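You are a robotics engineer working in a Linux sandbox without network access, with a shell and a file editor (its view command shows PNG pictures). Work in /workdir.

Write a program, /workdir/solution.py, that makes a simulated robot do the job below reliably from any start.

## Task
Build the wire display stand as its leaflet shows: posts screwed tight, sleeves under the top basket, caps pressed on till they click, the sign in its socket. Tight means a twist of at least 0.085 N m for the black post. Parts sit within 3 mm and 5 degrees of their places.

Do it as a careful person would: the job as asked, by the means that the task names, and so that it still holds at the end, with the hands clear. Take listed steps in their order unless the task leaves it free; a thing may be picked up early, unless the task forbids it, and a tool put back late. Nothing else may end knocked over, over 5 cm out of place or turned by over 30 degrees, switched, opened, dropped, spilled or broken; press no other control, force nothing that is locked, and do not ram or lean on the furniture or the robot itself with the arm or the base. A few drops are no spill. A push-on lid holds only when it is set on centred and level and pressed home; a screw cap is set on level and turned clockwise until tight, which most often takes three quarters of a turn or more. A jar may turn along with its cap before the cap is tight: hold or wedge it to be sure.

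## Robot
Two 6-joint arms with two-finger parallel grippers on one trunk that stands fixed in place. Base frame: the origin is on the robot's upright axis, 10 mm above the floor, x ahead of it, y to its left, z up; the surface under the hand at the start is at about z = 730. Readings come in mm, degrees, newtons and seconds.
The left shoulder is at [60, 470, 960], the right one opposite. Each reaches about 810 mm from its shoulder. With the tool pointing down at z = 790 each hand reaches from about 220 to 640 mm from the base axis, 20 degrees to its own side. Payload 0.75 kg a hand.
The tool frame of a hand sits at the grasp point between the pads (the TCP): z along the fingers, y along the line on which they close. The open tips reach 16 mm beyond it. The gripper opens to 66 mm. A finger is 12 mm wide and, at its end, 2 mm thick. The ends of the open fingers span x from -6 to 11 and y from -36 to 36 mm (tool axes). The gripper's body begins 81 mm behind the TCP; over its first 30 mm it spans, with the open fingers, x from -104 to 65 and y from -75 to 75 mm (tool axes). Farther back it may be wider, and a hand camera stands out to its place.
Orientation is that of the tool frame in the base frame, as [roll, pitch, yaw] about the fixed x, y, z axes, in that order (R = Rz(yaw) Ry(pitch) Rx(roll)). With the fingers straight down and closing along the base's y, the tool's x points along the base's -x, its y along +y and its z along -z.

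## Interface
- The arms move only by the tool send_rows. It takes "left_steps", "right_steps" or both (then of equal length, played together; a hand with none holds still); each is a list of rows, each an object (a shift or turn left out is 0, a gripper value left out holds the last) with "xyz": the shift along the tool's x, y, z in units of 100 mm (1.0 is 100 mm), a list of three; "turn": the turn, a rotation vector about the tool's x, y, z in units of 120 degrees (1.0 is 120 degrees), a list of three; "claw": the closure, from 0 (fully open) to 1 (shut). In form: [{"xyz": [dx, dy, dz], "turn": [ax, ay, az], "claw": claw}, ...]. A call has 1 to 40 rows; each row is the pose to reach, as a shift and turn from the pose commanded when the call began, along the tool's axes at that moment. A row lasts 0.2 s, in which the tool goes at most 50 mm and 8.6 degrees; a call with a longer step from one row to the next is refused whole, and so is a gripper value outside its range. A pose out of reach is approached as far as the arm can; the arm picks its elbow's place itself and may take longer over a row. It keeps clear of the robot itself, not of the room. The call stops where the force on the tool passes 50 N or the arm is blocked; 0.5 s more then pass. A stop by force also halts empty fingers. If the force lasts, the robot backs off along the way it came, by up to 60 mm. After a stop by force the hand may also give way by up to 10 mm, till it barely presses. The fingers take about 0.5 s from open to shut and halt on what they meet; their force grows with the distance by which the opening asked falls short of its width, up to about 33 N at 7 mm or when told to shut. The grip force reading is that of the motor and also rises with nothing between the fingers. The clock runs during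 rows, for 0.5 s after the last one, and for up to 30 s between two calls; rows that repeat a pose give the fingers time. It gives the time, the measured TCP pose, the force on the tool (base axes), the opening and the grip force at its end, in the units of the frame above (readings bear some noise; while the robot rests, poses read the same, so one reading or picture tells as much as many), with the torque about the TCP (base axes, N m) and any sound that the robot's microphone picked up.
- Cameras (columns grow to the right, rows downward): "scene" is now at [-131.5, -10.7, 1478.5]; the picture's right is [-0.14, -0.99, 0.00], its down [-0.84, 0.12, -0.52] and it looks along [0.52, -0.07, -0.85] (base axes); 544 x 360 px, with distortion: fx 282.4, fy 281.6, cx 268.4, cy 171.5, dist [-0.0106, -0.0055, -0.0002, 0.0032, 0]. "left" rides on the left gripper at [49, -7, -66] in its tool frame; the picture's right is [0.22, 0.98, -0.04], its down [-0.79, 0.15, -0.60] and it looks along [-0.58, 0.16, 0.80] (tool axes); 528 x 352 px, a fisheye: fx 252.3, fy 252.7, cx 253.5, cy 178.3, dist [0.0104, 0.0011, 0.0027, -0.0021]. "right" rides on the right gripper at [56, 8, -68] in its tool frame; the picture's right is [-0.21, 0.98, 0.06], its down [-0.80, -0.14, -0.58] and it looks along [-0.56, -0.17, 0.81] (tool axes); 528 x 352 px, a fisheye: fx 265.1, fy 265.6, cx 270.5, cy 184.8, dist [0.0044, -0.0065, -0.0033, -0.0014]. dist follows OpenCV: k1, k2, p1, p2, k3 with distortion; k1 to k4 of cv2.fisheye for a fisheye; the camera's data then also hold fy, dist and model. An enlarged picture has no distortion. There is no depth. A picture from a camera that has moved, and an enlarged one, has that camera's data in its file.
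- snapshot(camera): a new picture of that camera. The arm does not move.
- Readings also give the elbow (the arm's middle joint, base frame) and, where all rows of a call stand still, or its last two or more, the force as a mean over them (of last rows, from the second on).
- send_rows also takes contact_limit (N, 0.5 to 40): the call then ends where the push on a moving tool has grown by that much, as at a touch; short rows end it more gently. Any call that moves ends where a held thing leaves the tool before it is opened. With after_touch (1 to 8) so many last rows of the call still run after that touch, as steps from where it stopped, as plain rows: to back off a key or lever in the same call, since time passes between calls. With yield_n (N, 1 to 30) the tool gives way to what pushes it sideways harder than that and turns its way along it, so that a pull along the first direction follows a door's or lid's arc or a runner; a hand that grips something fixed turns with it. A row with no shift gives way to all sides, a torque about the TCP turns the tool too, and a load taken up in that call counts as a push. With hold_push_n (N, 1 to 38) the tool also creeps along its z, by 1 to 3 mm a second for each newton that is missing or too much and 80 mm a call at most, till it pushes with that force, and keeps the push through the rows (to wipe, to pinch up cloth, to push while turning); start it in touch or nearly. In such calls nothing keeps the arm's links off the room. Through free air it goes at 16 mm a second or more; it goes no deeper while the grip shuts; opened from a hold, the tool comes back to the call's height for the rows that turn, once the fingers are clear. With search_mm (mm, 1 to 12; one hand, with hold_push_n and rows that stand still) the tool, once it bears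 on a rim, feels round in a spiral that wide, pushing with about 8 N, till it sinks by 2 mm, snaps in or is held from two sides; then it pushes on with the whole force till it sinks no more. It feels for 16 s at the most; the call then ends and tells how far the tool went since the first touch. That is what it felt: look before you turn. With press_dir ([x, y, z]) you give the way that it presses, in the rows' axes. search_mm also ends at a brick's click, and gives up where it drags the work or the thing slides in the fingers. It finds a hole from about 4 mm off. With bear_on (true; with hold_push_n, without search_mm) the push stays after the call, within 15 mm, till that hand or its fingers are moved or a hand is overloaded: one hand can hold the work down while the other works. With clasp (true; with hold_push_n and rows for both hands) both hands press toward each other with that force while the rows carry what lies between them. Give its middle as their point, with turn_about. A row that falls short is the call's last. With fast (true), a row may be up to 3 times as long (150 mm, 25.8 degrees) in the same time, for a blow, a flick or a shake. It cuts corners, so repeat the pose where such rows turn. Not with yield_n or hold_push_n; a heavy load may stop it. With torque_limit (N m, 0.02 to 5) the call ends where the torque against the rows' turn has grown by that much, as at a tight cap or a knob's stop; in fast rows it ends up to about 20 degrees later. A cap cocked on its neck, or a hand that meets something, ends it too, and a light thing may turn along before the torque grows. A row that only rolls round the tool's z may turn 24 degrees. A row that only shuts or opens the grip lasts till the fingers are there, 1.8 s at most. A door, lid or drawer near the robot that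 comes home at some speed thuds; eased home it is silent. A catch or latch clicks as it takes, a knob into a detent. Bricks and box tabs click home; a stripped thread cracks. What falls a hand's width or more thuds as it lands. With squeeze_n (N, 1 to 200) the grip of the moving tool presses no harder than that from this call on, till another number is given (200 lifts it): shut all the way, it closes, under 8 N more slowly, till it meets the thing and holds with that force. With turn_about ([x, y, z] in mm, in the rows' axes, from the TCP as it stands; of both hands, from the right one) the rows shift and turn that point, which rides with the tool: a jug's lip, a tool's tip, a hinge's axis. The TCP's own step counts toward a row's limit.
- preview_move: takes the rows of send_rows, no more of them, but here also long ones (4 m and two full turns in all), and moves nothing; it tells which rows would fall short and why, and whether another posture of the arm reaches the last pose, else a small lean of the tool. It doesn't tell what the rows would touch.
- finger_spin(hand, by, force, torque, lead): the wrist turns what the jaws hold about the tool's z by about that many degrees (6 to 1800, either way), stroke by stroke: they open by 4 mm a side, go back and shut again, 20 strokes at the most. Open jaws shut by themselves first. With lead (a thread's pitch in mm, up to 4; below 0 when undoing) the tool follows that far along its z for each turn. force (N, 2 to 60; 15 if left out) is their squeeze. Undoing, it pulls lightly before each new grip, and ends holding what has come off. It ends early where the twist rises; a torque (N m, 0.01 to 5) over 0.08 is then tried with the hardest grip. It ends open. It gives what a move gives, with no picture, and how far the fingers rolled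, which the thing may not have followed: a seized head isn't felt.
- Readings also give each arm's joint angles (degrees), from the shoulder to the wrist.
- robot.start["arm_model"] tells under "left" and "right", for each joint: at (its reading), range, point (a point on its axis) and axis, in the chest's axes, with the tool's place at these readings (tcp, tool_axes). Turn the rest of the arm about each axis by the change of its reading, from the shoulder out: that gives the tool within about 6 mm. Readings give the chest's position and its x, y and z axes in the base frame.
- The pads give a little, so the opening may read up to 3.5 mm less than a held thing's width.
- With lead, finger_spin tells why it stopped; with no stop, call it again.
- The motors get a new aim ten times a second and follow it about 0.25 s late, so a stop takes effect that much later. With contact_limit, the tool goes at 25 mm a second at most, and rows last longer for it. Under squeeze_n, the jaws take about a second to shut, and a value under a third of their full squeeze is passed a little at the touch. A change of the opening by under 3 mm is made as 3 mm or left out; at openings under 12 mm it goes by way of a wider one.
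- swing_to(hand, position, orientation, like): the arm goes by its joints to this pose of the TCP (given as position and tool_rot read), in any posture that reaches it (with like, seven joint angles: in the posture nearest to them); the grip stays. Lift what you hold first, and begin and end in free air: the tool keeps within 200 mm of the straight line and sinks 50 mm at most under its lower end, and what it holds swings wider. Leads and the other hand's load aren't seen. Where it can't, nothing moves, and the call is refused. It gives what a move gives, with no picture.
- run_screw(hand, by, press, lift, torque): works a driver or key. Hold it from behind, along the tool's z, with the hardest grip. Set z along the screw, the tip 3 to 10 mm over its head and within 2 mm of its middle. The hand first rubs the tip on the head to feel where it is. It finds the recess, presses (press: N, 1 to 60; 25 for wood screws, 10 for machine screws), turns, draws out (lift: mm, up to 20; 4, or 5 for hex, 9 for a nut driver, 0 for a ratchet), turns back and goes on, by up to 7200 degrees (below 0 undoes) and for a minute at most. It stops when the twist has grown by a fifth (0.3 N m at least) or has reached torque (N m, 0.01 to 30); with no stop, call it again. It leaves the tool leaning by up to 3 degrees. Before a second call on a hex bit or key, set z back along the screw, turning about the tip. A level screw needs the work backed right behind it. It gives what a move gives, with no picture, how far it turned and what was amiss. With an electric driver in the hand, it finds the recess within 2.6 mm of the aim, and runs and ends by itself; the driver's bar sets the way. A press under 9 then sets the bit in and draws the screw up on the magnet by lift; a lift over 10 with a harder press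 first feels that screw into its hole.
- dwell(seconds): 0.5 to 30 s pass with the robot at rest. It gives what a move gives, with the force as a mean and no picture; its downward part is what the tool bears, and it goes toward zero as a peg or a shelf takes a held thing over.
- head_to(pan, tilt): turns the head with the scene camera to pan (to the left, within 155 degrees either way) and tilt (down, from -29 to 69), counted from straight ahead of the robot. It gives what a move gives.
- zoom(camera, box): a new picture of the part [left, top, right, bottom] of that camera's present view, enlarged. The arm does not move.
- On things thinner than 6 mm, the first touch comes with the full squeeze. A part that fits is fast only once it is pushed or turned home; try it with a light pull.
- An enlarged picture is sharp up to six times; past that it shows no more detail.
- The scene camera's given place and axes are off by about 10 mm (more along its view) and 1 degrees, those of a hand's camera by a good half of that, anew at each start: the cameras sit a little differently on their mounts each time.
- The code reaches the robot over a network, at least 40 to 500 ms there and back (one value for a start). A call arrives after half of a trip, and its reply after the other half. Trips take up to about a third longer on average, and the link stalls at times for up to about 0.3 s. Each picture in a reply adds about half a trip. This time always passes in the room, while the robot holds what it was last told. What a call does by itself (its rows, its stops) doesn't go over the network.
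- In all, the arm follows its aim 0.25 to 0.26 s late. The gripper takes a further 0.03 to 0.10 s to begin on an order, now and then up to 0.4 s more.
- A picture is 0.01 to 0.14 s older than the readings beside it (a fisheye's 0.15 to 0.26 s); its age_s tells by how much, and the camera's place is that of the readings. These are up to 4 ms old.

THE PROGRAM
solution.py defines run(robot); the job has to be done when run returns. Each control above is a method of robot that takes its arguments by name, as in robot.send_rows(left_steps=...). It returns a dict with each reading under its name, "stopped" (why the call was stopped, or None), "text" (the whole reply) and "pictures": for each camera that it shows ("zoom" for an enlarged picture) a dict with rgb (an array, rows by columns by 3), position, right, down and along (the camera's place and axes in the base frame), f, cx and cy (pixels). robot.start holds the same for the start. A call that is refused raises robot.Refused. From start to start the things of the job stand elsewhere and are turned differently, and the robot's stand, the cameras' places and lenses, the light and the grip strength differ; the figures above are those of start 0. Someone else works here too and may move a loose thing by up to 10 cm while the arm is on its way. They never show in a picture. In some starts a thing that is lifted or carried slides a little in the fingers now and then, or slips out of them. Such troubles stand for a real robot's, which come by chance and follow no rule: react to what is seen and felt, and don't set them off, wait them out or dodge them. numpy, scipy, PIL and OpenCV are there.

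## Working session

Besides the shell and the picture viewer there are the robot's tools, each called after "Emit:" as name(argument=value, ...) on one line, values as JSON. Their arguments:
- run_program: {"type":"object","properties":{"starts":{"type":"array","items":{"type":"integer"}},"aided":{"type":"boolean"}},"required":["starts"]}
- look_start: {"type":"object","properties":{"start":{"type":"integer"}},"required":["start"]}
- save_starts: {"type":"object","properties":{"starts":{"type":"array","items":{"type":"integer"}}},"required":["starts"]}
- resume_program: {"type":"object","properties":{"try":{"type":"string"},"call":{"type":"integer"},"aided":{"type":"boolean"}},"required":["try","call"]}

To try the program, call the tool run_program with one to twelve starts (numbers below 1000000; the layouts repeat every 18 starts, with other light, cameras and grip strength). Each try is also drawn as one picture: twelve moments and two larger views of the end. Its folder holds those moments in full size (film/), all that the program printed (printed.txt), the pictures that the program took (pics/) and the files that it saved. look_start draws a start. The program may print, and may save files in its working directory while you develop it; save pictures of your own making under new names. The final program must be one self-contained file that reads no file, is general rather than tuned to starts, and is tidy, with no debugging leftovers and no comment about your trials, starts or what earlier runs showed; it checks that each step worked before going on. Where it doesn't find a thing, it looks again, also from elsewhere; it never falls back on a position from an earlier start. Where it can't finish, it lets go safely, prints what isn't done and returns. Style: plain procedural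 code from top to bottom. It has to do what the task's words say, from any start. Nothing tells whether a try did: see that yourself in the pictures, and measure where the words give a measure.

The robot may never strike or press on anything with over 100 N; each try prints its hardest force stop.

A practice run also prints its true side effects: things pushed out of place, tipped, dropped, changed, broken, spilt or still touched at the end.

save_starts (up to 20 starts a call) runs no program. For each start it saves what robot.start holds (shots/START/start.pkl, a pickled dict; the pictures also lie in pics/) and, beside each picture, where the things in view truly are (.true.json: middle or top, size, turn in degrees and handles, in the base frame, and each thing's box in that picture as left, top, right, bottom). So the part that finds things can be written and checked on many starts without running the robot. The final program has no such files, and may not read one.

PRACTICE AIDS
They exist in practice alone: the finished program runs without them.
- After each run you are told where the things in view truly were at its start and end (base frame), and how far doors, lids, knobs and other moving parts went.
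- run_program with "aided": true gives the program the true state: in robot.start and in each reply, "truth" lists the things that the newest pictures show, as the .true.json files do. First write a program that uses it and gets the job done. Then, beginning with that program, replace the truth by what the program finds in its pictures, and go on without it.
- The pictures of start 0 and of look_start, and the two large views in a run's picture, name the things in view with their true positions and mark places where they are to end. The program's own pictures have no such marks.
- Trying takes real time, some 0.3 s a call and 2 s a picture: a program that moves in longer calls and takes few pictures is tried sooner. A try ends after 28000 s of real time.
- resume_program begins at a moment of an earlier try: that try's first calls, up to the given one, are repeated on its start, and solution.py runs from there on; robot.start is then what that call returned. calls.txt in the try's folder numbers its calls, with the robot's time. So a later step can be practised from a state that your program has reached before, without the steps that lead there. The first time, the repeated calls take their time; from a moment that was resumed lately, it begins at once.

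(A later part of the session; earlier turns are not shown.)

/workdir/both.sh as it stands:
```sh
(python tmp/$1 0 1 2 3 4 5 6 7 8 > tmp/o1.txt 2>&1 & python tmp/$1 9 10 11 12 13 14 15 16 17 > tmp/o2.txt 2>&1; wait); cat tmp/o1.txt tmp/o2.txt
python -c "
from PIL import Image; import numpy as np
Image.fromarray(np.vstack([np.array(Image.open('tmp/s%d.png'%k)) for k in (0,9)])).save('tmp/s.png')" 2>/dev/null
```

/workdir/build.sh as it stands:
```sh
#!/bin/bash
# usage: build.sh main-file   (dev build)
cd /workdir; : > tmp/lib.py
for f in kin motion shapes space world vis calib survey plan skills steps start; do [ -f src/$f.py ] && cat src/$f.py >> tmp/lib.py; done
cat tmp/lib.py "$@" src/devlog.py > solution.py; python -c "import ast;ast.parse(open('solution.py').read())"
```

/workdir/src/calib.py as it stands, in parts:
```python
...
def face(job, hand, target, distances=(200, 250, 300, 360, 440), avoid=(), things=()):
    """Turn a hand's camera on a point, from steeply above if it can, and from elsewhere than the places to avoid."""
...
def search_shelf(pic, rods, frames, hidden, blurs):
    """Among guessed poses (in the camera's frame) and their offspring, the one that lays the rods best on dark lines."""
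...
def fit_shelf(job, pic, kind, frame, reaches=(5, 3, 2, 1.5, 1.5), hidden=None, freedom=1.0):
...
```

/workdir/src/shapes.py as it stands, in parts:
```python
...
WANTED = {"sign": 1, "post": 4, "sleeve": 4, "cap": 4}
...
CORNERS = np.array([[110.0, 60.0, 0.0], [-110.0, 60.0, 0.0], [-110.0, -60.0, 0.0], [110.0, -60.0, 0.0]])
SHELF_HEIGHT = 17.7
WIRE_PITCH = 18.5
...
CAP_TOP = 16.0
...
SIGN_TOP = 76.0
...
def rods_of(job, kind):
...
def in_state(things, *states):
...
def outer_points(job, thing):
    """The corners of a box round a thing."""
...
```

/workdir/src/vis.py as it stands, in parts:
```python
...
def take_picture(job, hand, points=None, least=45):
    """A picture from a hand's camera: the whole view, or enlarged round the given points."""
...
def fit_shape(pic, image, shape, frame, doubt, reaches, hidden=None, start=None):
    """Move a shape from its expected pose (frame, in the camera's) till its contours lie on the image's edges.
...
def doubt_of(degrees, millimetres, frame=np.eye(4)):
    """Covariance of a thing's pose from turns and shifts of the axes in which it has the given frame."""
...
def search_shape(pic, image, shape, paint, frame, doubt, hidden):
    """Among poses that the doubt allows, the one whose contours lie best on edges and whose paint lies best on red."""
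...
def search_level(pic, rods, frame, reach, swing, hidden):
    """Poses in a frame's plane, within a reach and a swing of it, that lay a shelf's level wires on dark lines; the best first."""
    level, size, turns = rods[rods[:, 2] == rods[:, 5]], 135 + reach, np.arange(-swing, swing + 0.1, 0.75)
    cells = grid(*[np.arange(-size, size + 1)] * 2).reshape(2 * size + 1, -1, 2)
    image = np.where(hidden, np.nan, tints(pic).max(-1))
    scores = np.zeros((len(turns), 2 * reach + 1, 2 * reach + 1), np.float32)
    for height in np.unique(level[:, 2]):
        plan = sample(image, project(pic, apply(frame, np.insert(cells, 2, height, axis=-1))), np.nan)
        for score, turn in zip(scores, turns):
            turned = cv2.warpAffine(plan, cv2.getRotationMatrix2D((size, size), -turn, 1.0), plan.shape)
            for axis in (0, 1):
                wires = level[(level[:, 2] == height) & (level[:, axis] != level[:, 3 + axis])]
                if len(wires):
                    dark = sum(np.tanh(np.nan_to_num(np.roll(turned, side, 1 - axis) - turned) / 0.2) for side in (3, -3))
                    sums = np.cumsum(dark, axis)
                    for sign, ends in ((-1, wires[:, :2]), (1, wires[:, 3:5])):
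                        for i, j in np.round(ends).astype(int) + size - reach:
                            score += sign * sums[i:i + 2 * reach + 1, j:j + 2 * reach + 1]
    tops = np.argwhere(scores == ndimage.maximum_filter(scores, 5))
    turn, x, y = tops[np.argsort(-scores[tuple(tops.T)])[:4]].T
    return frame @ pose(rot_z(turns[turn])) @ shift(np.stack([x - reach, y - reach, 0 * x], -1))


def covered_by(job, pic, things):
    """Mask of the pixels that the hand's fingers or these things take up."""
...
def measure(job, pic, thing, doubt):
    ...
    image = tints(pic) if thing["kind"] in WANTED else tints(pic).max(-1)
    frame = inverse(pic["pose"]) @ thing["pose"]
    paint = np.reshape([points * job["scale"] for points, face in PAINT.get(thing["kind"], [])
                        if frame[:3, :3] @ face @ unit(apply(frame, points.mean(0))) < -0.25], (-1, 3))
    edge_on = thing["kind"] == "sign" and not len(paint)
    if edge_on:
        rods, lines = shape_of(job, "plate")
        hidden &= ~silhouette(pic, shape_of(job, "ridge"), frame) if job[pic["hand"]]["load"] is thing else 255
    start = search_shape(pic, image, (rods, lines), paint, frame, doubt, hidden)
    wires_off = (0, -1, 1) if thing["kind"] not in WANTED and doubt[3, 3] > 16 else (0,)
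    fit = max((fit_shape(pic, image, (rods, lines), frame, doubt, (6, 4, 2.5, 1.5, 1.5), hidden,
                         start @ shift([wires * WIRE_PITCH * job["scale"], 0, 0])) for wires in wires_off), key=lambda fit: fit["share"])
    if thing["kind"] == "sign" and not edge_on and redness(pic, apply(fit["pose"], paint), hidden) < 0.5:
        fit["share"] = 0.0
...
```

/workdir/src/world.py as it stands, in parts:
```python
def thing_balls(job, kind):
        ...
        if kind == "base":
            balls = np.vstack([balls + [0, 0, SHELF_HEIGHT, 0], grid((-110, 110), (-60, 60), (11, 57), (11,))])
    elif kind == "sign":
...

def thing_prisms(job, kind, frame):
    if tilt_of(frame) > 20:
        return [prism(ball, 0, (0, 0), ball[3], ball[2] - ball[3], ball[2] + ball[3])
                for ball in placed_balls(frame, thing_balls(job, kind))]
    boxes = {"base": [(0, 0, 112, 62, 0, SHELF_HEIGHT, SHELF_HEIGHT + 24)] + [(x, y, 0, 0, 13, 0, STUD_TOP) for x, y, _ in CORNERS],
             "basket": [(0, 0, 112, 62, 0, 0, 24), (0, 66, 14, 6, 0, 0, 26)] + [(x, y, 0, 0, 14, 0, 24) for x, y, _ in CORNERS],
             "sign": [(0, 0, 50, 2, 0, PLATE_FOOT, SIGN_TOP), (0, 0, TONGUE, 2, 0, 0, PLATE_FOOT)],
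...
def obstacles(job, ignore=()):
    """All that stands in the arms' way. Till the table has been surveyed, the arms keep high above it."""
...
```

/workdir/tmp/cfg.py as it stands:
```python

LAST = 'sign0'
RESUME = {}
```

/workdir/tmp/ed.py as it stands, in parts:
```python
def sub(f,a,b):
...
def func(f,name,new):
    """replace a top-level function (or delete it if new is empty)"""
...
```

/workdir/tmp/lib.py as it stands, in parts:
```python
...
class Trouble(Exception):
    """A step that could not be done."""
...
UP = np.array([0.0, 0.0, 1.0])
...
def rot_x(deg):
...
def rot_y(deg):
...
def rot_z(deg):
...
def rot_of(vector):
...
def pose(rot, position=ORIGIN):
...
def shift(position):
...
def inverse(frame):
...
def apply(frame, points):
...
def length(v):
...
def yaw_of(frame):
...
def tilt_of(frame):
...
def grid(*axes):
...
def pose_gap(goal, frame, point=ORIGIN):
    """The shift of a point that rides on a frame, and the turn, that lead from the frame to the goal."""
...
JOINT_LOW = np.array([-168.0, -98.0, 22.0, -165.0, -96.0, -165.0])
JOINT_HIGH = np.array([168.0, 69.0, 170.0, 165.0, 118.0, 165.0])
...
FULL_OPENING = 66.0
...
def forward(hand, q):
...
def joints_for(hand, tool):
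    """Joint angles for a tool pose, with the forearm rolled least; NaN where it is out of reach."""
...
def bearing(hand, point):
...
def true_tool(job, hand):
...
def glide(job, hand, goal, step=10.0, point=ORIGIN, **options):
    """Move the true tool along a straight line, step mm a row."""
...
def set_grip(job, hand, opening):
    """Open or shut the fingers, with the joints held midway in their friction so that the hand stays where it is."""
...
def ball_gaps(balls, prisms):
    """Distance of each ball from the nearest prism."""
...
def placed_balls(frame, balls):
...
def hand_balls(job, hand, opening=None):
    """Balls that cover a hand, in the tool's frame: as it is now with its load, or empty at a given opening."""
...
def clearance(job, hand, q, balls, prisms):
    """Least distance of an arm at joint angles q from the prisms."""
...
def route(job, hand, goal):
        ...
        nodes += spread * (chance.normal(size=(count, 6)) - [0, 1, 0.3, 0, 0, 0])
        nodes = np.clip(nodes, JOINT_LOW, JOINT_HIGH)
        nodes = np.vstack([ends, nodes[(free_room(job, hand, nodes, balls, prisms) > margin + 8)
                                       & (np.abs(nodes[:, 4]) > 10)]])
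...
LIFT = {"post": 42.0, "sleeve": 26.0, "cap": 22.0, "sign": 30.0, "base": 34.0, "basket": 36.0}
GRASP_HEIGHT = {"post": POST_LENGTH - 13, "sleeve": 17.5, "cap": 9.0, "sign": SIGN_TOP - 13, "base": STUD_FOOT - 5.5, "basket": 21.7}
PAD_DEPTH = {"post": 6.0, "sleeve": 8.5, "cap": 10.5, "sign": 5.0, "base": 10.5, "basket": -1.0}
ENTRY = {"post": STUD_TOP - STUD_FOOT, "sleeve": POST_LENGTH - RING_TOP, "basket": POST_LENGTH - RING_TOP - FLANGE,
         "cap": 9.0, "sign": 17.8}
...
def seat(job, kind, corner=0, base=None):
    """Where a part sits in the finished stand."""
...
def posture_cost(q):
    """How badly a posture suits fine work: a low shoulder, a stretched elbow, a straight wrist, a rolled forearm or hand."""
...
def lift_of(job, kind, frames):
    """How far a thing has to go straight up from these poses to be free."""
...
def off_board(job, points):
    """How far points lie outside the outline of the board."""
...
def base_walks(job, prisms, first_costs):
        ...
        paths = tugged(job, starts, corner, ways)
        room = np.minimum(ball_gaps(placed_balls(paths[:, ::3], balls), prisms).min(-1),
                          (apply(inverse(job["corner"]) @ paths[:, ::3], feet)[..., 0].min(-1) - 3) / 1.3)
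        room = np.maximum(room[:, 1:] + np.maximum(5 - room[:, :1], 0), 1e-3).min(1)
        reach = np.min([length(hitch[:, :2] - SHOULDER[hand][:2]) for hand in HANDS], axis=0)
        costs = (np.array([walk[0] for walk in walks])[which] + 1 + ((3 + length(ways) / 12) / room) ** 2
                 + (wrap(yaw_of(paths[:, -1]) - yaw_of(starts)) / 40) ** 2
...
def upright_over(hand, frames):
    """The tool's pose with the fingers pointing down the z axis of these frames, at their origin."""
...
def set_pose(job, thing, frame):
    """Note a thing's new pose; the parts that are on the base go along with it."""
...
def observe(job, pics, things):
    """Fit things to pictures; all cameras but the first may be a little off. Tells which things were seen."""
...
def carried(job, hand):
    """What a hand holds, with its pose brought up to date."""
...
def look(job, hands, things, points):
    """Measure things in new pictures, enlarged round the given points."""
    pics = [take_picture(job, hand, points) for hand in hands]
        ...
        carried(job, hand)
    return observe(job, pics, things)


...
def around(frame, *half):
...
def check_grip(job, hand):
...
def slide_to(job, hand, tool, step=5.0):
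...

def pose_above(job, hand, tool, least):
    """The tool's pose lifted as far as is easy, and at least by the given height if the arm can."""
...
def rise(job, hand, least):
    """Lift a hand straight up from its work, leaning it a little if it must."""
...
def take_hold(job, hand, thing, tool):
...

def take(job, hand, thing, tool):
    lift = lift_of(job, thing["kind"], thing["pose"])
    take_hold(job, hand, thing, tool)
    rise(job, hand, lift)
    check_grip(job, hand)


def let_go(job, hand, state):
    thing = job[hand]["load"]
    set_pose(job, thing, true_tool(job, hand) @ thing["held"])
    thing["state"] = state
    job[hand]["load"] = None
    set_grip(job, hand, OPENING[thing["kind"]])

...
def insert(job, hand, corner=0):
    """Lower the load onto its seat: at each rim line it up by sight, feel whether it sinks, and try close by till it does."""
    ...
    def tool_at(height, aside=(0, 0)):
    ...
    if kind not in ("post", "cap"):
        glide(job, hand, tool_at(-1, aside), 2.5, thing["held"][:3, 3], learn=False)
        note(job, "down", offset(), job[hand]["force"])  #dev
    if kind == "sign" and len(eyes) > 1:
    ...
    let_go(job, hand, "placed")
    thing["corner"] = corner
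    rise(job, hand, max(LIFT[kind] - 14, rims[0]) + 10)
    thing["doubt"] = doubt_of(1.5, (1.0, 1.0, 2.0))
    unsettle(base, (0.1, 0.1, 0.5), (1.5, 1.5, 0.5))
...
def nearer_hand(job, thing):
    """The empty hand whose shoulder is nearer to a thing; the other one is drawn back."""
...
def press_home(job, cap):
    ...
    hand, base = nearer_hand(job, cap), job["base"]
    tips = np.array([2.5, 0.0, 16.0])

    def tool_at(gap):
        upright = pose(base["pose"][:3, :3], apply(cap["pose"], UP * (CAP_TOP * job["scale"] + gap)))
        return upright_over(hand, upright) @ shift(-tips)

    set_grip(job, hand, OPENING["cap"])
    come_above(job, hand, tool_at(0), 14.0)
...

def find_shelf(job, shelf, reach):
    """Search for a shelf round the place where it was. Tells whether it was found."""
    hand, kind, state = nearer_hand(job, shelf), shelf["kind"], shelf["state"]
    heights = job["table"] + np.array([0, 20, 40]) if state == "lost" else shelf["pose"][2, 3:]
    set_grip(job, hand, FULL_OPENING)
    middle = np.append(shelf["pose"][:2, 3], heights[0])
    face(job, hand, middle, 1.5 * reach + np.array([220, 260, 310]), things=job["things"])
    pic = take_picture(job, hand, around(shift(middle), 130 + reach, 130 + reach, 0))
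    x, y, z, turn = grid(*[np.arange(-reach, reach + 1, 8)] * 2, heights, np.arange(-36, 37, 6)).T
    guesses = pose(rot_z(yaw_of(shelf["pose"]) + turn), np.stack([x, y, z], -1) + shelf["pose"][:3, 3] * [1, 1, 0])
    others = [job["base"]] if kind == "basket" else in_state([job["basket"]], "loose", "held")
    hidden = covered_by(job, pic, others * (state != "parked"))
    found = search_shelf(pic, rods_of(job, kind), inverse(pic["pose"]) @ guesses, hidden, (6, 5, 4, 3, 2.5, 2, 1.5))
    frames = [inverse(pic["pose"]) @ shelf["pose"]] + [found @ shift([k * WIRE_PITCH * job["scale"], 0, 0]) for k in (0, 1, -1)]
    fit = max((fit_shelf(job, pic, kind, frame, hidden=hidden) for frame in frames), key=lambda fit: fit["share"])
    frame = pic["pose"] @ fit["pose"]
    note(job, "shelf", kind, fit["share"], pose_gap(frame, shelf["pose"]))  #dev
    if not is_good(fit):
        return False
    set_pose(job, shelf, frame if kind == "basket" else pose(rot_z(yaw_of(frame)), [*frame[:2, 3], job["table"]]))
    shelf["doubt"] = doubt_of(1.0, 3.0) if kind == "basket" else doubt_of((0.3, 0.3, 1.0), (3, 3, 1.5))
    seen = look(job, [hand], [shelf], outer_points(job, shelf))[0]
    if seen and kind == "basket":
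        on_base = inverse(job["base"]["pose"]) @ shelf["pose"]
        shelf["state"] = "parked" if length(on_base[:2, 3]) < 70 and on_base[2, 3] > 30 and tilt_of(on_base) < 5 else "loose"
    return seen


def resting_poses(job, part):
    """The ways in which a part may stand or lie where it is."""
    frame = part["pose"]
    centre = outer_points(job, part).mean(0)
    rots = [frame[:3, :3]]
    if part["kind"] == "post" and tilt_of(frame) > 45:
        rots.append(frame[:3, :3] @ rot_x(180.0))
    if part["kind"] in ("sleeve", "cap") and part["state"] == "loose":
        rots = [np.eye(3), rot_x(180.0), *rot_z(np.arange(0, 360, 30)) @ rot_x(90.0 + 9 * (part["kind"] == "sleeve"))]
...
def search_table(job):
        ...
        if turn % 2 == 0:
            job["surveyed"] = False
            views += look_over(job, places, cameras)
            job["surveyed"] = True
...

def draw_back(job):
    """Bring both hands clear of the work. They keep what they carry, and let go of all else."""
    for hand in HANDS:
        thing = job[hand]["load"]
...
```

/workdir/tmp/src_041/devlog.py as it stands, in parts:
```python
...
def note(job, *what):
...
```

```bash
cd /workdir/tmp && cat > e1.py <<'E'
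from ed import *
sub('vis','''"""Poses in a frame's plane, within a reach and a swing of it, that lay a shelf's level wires on dark lines; the best first."""''',
 '''"""The pose in a frame's plane, within a reach and a swing of it, that best lays a shelf's level wires on dark lines."""''')
sub('vis','''    tops = np.argwhere(scores == ndimage.maximum_filter(scores, 5))
    turn, x, y = tops[np.argsort(-scores[tuple(tops.T)])[:4]].T
    return frame @ pose(rot_z(turns[turn])) @ shift(np.stack([x - reach, y - reach, 0 * x], -1))
''','''    turn, x, y = np.unravel_index(scores.argmax(), scores.shape)
    return frame @ pose(rot_z(turns[turn])) @ shift([x - reach, y - reach, 0])
''')
sub('vis','''    start = search_shape(pic, image, (rods, lines), paint, frame, doubt, hidden)
    wires_off = (0, -1, 1) if thing["kind"] not in WANTED and doubt[3, 3] > 16 else (0,)
    fit = max((fit_shape(pic, image, (rods, lines), frame, doubt, (6, 4, 2.5, 1.5, 1.5), hidden,
                         start @ shift([wires * WIRE_PITCH * job["scale"], 0, 0])) for wires in wires_off), key=lambda fit: fit["share"])
''','''    starts = [search_shape(pic, image, (rods, lines), paint, frame, doubt, hidden)]
    if thing["kind"] not in WANTED and doubt[3, 3] > 12:
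        starts.append(search_level(pic, rods_of(job, thing["kind"]), starts[0], 30, 6, hidden))
    fits = [fit_shape(pic, image, (rods, lines), frame, doubt, (6, 4, 2.5, 1.5, 1.5), hidden, start) for start in starts]
    fit = fits[-1] if fits[-1]["share"] > fits[0]["share"] + 0.05 else fits[0]
''')
func('steps','find_shelf','''
def find_shelf(job, shelf, reach):
    """Search for a shelf round the place where it was; the basket may also have come down askew. Tells whether it was found."""
    hand, kind, state, rods = nearer_hand(job, shelf), shelf["kind"], shelf["state"], rods_of(job, shelf["kind"])
    heights = job["table"] + np.array([0, 20, 40]) if state == "lost" else shelf["pose"][2, 3:]
    levels = pose(rot_z(yaw_of(shelf["pose"])), np.outer(heights, UP) + shelf["pose"][:3, 3] * [1, 1, 0])
    set_grip(job, hand, FULL_OPENING)
    face(job, hand, levels[0, :3, 3], 1.5 * reach + np.array([220, 260, 310]), things=job["things"])
    pic = take_picture(job, hand, around(levels[0], 130 + reach, 130 + reach, 0))
    others = [job["base"]] if kind == "basket" else in_state([job["basket"]], "held")
    hidden, levels = covered_by(job, pic, others * (state != "parked")), inverse(pic["pose"]) @ levels
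    fits = [fit_shelf(job, pic, kind, search_level(pic, rods, level, reach, 15 + reach / 4, hidden), (3, 2, 1.5, 1.5), hidden, 0.15)
            for level in levels]
    if kind == "basket" and state != "parked":
        x, y, turn = grid(*[np.arange(-reach, reach + 1, 8)] * 2, np.arange(-36, 37, 6)).T
        guesses = np.vstack(levels[:, None] @ pose(rot_z(turn), np.stack([x, y, 0 * x], -1)))
        frames = [fit["pose"] for fit in fits] + [search_shelf(pic, rods, guesses, hidden, (6, 5, 4, 3, 2.5, 2, 1.5))]
        fits += [fit_shelf(job, pic, kind, frame, hidden=hidden) for frame in frames]
    fit = max(fits, key=lambda fit: fit["share"])
    frame = pic["pose"] @ fit["pose"]
    note(job, "shelf", kind, fit["share"], pose_gap(frame, shelf["pose"]))  #dev
    if fit["share"] < 0.35:
        return False
    set_pose(job, shelf, frame if kind == "basket" else pose(rot_z(yaw_of(frame)), [*frame[:2, 3], job["table"]]))
    shelf["doubt"] = doubt_of(1.0, 3.0) if kind == "basket" else doubt_of((0.3, 0.3, 1.0), (3, 3, 1.5))
    seen = look(job, [hand], [shelf], outer_points(job, shelf))[0]
    if seen and kind == "basket":
        on_base = inverse(job["base"]["pose"]) @ shelf["pose"]
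        shelf["state"] = "parked" if length(on_base[:2, 3]) < 70 and on_base[2, 3] > 30 and tilt_of(on_base) < 5 else "loose"
    return seen
''')
# low skirt for the base
sub('space','''            balls = np.vstack([balls + [0, 0, SHELF_HEIGHT, 0], grid((-110, 110), (-60, 60), (11, 57), (11,))])''',
'''            balls = np.vstack([balls + [0, 0, SHELF_HEIGHT, 0], balls - [0, 0, 8, 3], np.insert(CORNERS + 57 * UP, 3, 11.0, axis=1)])''')
sub('space','''             "basket": [(0, 0, 112, 62, 0, 0, 24), (0, 66, 14, 6, 0, 0, 26)] + [(x, y, 0, 0, 14, 0, 24) for x, y, _ in CORNERS],''',
'''             "basket": [(0, 0, 112, 62, 0, -120, 24), (0, 66, 14, 6, 0, 0, 26)] + [(x, y, 0, 0, 14, -120, 24) for x, y, _ in CORNERS],''')
sub('space','''def thing_prisms(job, kind, frame):
''','''def thing_prisms(job, kind, frame):
    """Prisms that cover a thing, and the room under the basket, where a hand would be caught."""
''')
sub('space','''        nodes = np.clip(nodes, JOINT_LOW, JOINT_HIGH)
''','''        tools, rises = forward(hand, ends)[np.arange(count) % 2], chance.uniform(0.15, 1, (count, 1)) ** 2
        lifted = pose(rot_of(15 * rises * chance.normal(size=(count, 3))) if count else np.eye(3), 250 * rises * chance.normal(UP, 0.25, (count, 3)))
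        lifted = shift(tools[:, :3, 3]) @ lifted @ pose(tools[:, :3, :3])
        nodes = np.vstack([np.clip(nodes, JOINT_LOW, JOINT_HIGH), joints_for(hand, lifted[:count // 3])])
''')
func('skills','pose_above','''
def leaned(hand, tool, degrees):
    """The tool's pose with the fingers turned outward, which lets the arm reach farther."""
    outward = rot_z(bearing(hand, tool[:3, 3]))
    return pose(outward @ rot_y(-degrees) @ outward.T @ tool[:3, :3], tool[:3, 3])


def pose_above(job, hand, tool, least):
    """The tool's pose lifted as far as is easy, and about by the given height at least; it leans if the arm is too short."""
    lean, extra = grid((0, 6, 12, 18, 26), (30, 20, 10, 0, -5, -10)).T
    tools = shift(np.outer(least + extra, UP)) @ leaned(hand, tool, lean)
    q = joints_for(hand, tools)
    if np.isnan(q).all():
        raise Trouble("the %s hand cannot reach far enough" % hand)
    easy = (q[:, 2] > 30) & (clearance(job, hand, q, hand_balls(job, hand), obstacles(job)) > 6)
    return tools[np.argmax((easy | (extra <= 0)) & ~np.isnan(q[:, 0]))]
''')
sub('skills','''    def tool_at(gap):
        upright = pose(base["pose"][:3, :3], apply(cap["pose"], UP * (CAP_TOP * job["scale"] + gap)))
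        return upright_over(hand, upright) @ shift(-tips)

''','''    def tool_at(gap):
        upright = pose(base["pose"][:3, :3], apply(cap["pose"], UP * (CAP_TOP * job["scale"] + gap)))
        return leaned(hand, upright_over(hand, upright), lean) @ shift(-tips)

''')
sub('skills','''    tips = np.array([2.5, 0.0, 16.0])
''','''    leans = np.arange(0.0, 25, 4)
    stances = leaned(hand, upright_over(hand, shift(cap["pose"][:3, 3] + 40 * UP)), leans)
    lean = leans[np.argmin(np.nan_to_num(posture_cost(joints_for(hand, stances)), nan=99.0) + (leans / 14) ** 2)]
    tips = np.array([min(2.5 + lean / 2, 6.0), 0.0, 16.0])
''')
sub('skills','''    return observe(job, pics, things)
''','''    seen = observe(job, pics, things)
    return observe(job, pics, things) if seen.any() and not seen.all() else seen
''')
sub('skills','''"""Measure things in new pictures, enlarged round the given points."""''','''"""Measure things in new pictures, enlarged round the given points; one that is missed may have moved with the others."""''')
sub('skills','''        glide(job, hand, tool_at(-1, aside), 2.5, thing["held"][:3, 3], learn=False)
''','''        glide(job, hand, tool_at(rim - 18 if kind == "sleeve" else -1, aside), 2.5, thing["held"][:3, 3], learn=False)
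''')
sub('skills','''    thing["corner"] = corner
    rise(job, hand, max(LIFT[kind] - 14, rims[0]) + 10)
''','''    thing.update(corner=corner, pose=base["pose"] @ place if kind == "sleeve" else thing["pose"])
    rise(job, hand, rims[0] + 10 if kind == "basket" else LIFT[kind])
''')
sub('plan','"cap": 9.0, "sign": SIGN_TOP - 13','"cap": 11.0, "sign": SIGN_TOP - 13')
sub('plan','''[which] + 1 + ((3 + length(ways) / 12) / room) ** 2''','''[which] + 1 + 0.6 * bool(go) + ((3 + length(ways) / 12) / room) ** 2''')
sub('plan','''ball_gaps(placed_balls(paths[:, ::3], balls), prisms).min(-1),
                          (apply(inverse(job["corner"]) @ paths[:, ::3], feet)''','''ball_gaps(placed_balls(paths[:, ::2], balls), prisms).min(-1),
                          (apply(inverse(job["corner"]) @ paths[:, ::2], feet)''')
sub('steps','''            job["surveyed"] = False
            views += look_over''','''            draw_back(job)
            job["surveyed"] = False
            views += look_over''')
sub('steps','''    rots = [frame[:3, :3]]
''','''    rots = [frame[:3, :3]]
    if part["kind"] == "sleeve" and part["state"] != "loose":
        return seat(job, "sleeve", part["corner"]) @ shift(np.outer(np.arange(0, ENTRY["sleeve"], 10), UP))
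''')
func('skills','take','''
def take(job, hand, thing, tool):
    """Grip a thing and lift it. The sign is leant toward the board's middle as it comes, else the board may hang on its tongue."""
    lift = lift_of(job, thing["kind"], thing["pose"])
    take_hold(job, hand, thing, tool)
    if thing["kind"] == "sign" and off_board(job, thing["pose"][:3, 3]) < 0:
        frame = carried(job, hand)["pose"] @ shift(10 * UP)
        side = np.sign(apply(inverse(frame), job["board"]["pose"][:3, 3])[1])
        leant = pose(rot_z(yaw_of(frame)) @ rot_x(-4 * side), frame[:3, 3] + 4 * UP)
        slide_to(job, hand, leant @ inverse(frame) @ true_tool(job, hand), 1.5)
    rise(job, hand, lift)
    check_grip(job, hand)
''')
E
python e1.py && cd .. && ./build.sh && grep -n "def outer_points" -A4 src/world.py src/shapes.py | head; ./both.sh w4.py
```

```text
Traceback (most recent call last):
  File "/workdir/tmp/e1.py", line 52, in <module>
    sub('space','''            balls = np.vstack([balls + [0, 0, SHELF_HEIGHT, 0], grid((-110, 110), (-60, 60), (11, 57), (11,))])''',
    ~~~^^^^^^^^^^^^^^^^^^^^^^^^^^^^^^^^^^^^^^^^^^^^^^^^^^^^^^^^^^^^^^^^^^^^^^^^^^^^^^^^^^^^^^^^^^^^^^^^^^^^^^^^^^^^^^^^^^^^^^^^^^^^^^^
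  File "/workdir/tmp/ed.py", line 2, in sub
    f='/workdir/src/%s.py'%f; s=open(f).read(); assert s.count(a)==1,(f,s.count(a),a); open(f,'w').write(s.replace(a,b))
                                                       ^^^^^^^^^^^^^
AssertionError: ('/workdir/src/space.py', 0, '            balls = np.vstack([balls + [0, 0, SHELF_HEIGHT, 0], grid((-110, 110), (-60, 60), (11, 57), (11,))])')
bash: ./both.sh: No such file or directory
```

```bash
cd /workdir && grep -c "np.unravel_index(scores.argmax" src/vis.py; grep -c "starts.append(search_level" src/vis.py; grep -c "come down askew" src/steps.py; grep -n "^def " src/world.py src/space.py | cut -c1-70; grep -c "def leaned" src/skills.py; grep -n "^# low skirt" tmp/e1.py
```

```text
1
1
1
src/world.py:3:def thing_balls(job, kind):
src/world.py:17:def box_in(frame, centre, half, rounding, bottom, top)
src/world.py:27:def room_prisms(job):
src/world.py:36:def thing_prisms(job, kind, frame):
src/world.py:47:def fixture_prisms(fixture):
src/world.py:51:def obstacles(job, ignore=()):
src/space.py:14:def prism(centre, yaw, half, rounding, bottom, top):
src/space.py:19:def ball_gaps(balls, prisms):
src/space.py:32:def placed_balls(frame, balls):
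src/space.py:37:def hand_balls(job, hand, opening=None):
src/space.py:48:def arm_balls(hand, q, balls):
src/space.py:55:def clearance(job, hand, q, balls, prisms):
src/space.py:60:def gap_to_other_arm(job, hand, q, balls):
src/space.py:68:def free_room(job, hand, q, balls, prisms):
src/space.py:72:def route(job, hand, goal):
0
51:# low skirt for the base
```

```bash
cd /workdir/tmp && python - <<'E'
s=open('e1.py').read(); s='from ed import *\n'+s[s.index('# low skirt'):]
s=s.replace("sub('space','''            balls","sub('world','''            balls").replace("sub('space','''             \"basket\"","sub('world','''             \"basket\"").replace("sub('space','''def thing_prisms","sub('world','''def thing_prisms").replace("[0, 0, 8, 3]","[0, 0, 4, 3]")
open('e2.py','w').write(s)
E
python e2.py; cd /workdir && ./build.sh && ./both.sh w4.py
```

```text
0 [426.  44.] -105.0 r9/30 (-121 88 n3) l3/0 (-104 38 n2) r1/0 (-105 0 n1) 6s 2s
1 [432.  62.] -110.0 r9/24 (-142 143 n4) l4/0 (-109 3 n1) 2s 2s
2 [414. 200.] -95.0 l7/0 (-61 166 n3) l4/0 (-60 161 n2) l3/0 (-95 1 n1) 4s 2s
3 [366.  62.] -95.0 r7/24 (-133 193 n3) l4/0 (-94 49 n2) r1/0 (-96 3 n1) 3s 2s
4 [384.  32.] -90.0 r5/12 (-130 170 n2) l2/0 (-89 2 n1) 2s 1s
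5 [390.  20.] -90.0 l6/18 (-53 184 n3) r4/0 (-83 63 n2) r1/0 (-91 4 n1) 3s 2s
6 [426.  74.] -115.0 r9/24 (-110 141 n4) r7/12 (-139 113 n3) l4/6 (-113 9 n2) r1/0 (-115 1 n1) 9s 3s
7 [414.  38.] -100.0 r8/30 (-122 110 n3) l3/18 (-100 1 n1) 2s 1s
8 [420. -22.] -90.0 r12/30 (-61 173 n4) r5/0 (-83 81 n3) r3/0 (-94 27 n2) l1/0 (-90 1 n1) 2s 3s
9 [384.  62.] -100.0 l6/0 (-64 221 n2) l4/5 (-101 4 n1) 2s 1s
10 [396.  -4.] -90.0 r7/12 (-129 174 n2) l3/0 (-89 5 n1) 5s 2s
11 [408.   2.] -95.0 r7/24 (-113 141 n3) r3/0 (-118 98 n2) l1/0 (-95 1 n1) 25s 2s
12 [402.  98.] -115.0 l7/12 (-136 127 n3) l4/12 (-106 36 n2) r1/0 (-115 2 n1) 3s 2s
13 [414. 188.] -95.0 l9/24 (-61 247 n3) l5/0 (-66 125 n2) r3/24 (-95 0 n1) 5s 2s
14 [426.  38.] -100.0 r7/24 (-125 158 n3) l4/0 (-94 63 n2) r2/0 (-99 3 n1) 2s 2s
15 [408.  80.] -115.0 r9/24 (-134 108 n3) l4/5 (-112 36 n2) r1/0 (-114 3 n1) 3s 2s
16 [402.  14.] -100.0 l9/36 (-65 152 n2) r2/0 (-101 3 n1) 33s 2s
17 [396.  26.] -95.0 r7/12 (-126 153 n3) l4/0 (-91 18 n2) r1/0 (-95 1 n1) 2s 2s
```

```bash
cd /workdir && python mk.py sign0 && cd tmp && python names.py ../solution.py | grep -v 'unused local'
```

```text
undefined experiment in run
unused top: ['_', 'fit_part', 'leaflet']
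dups ['take_picture', 'run']
```

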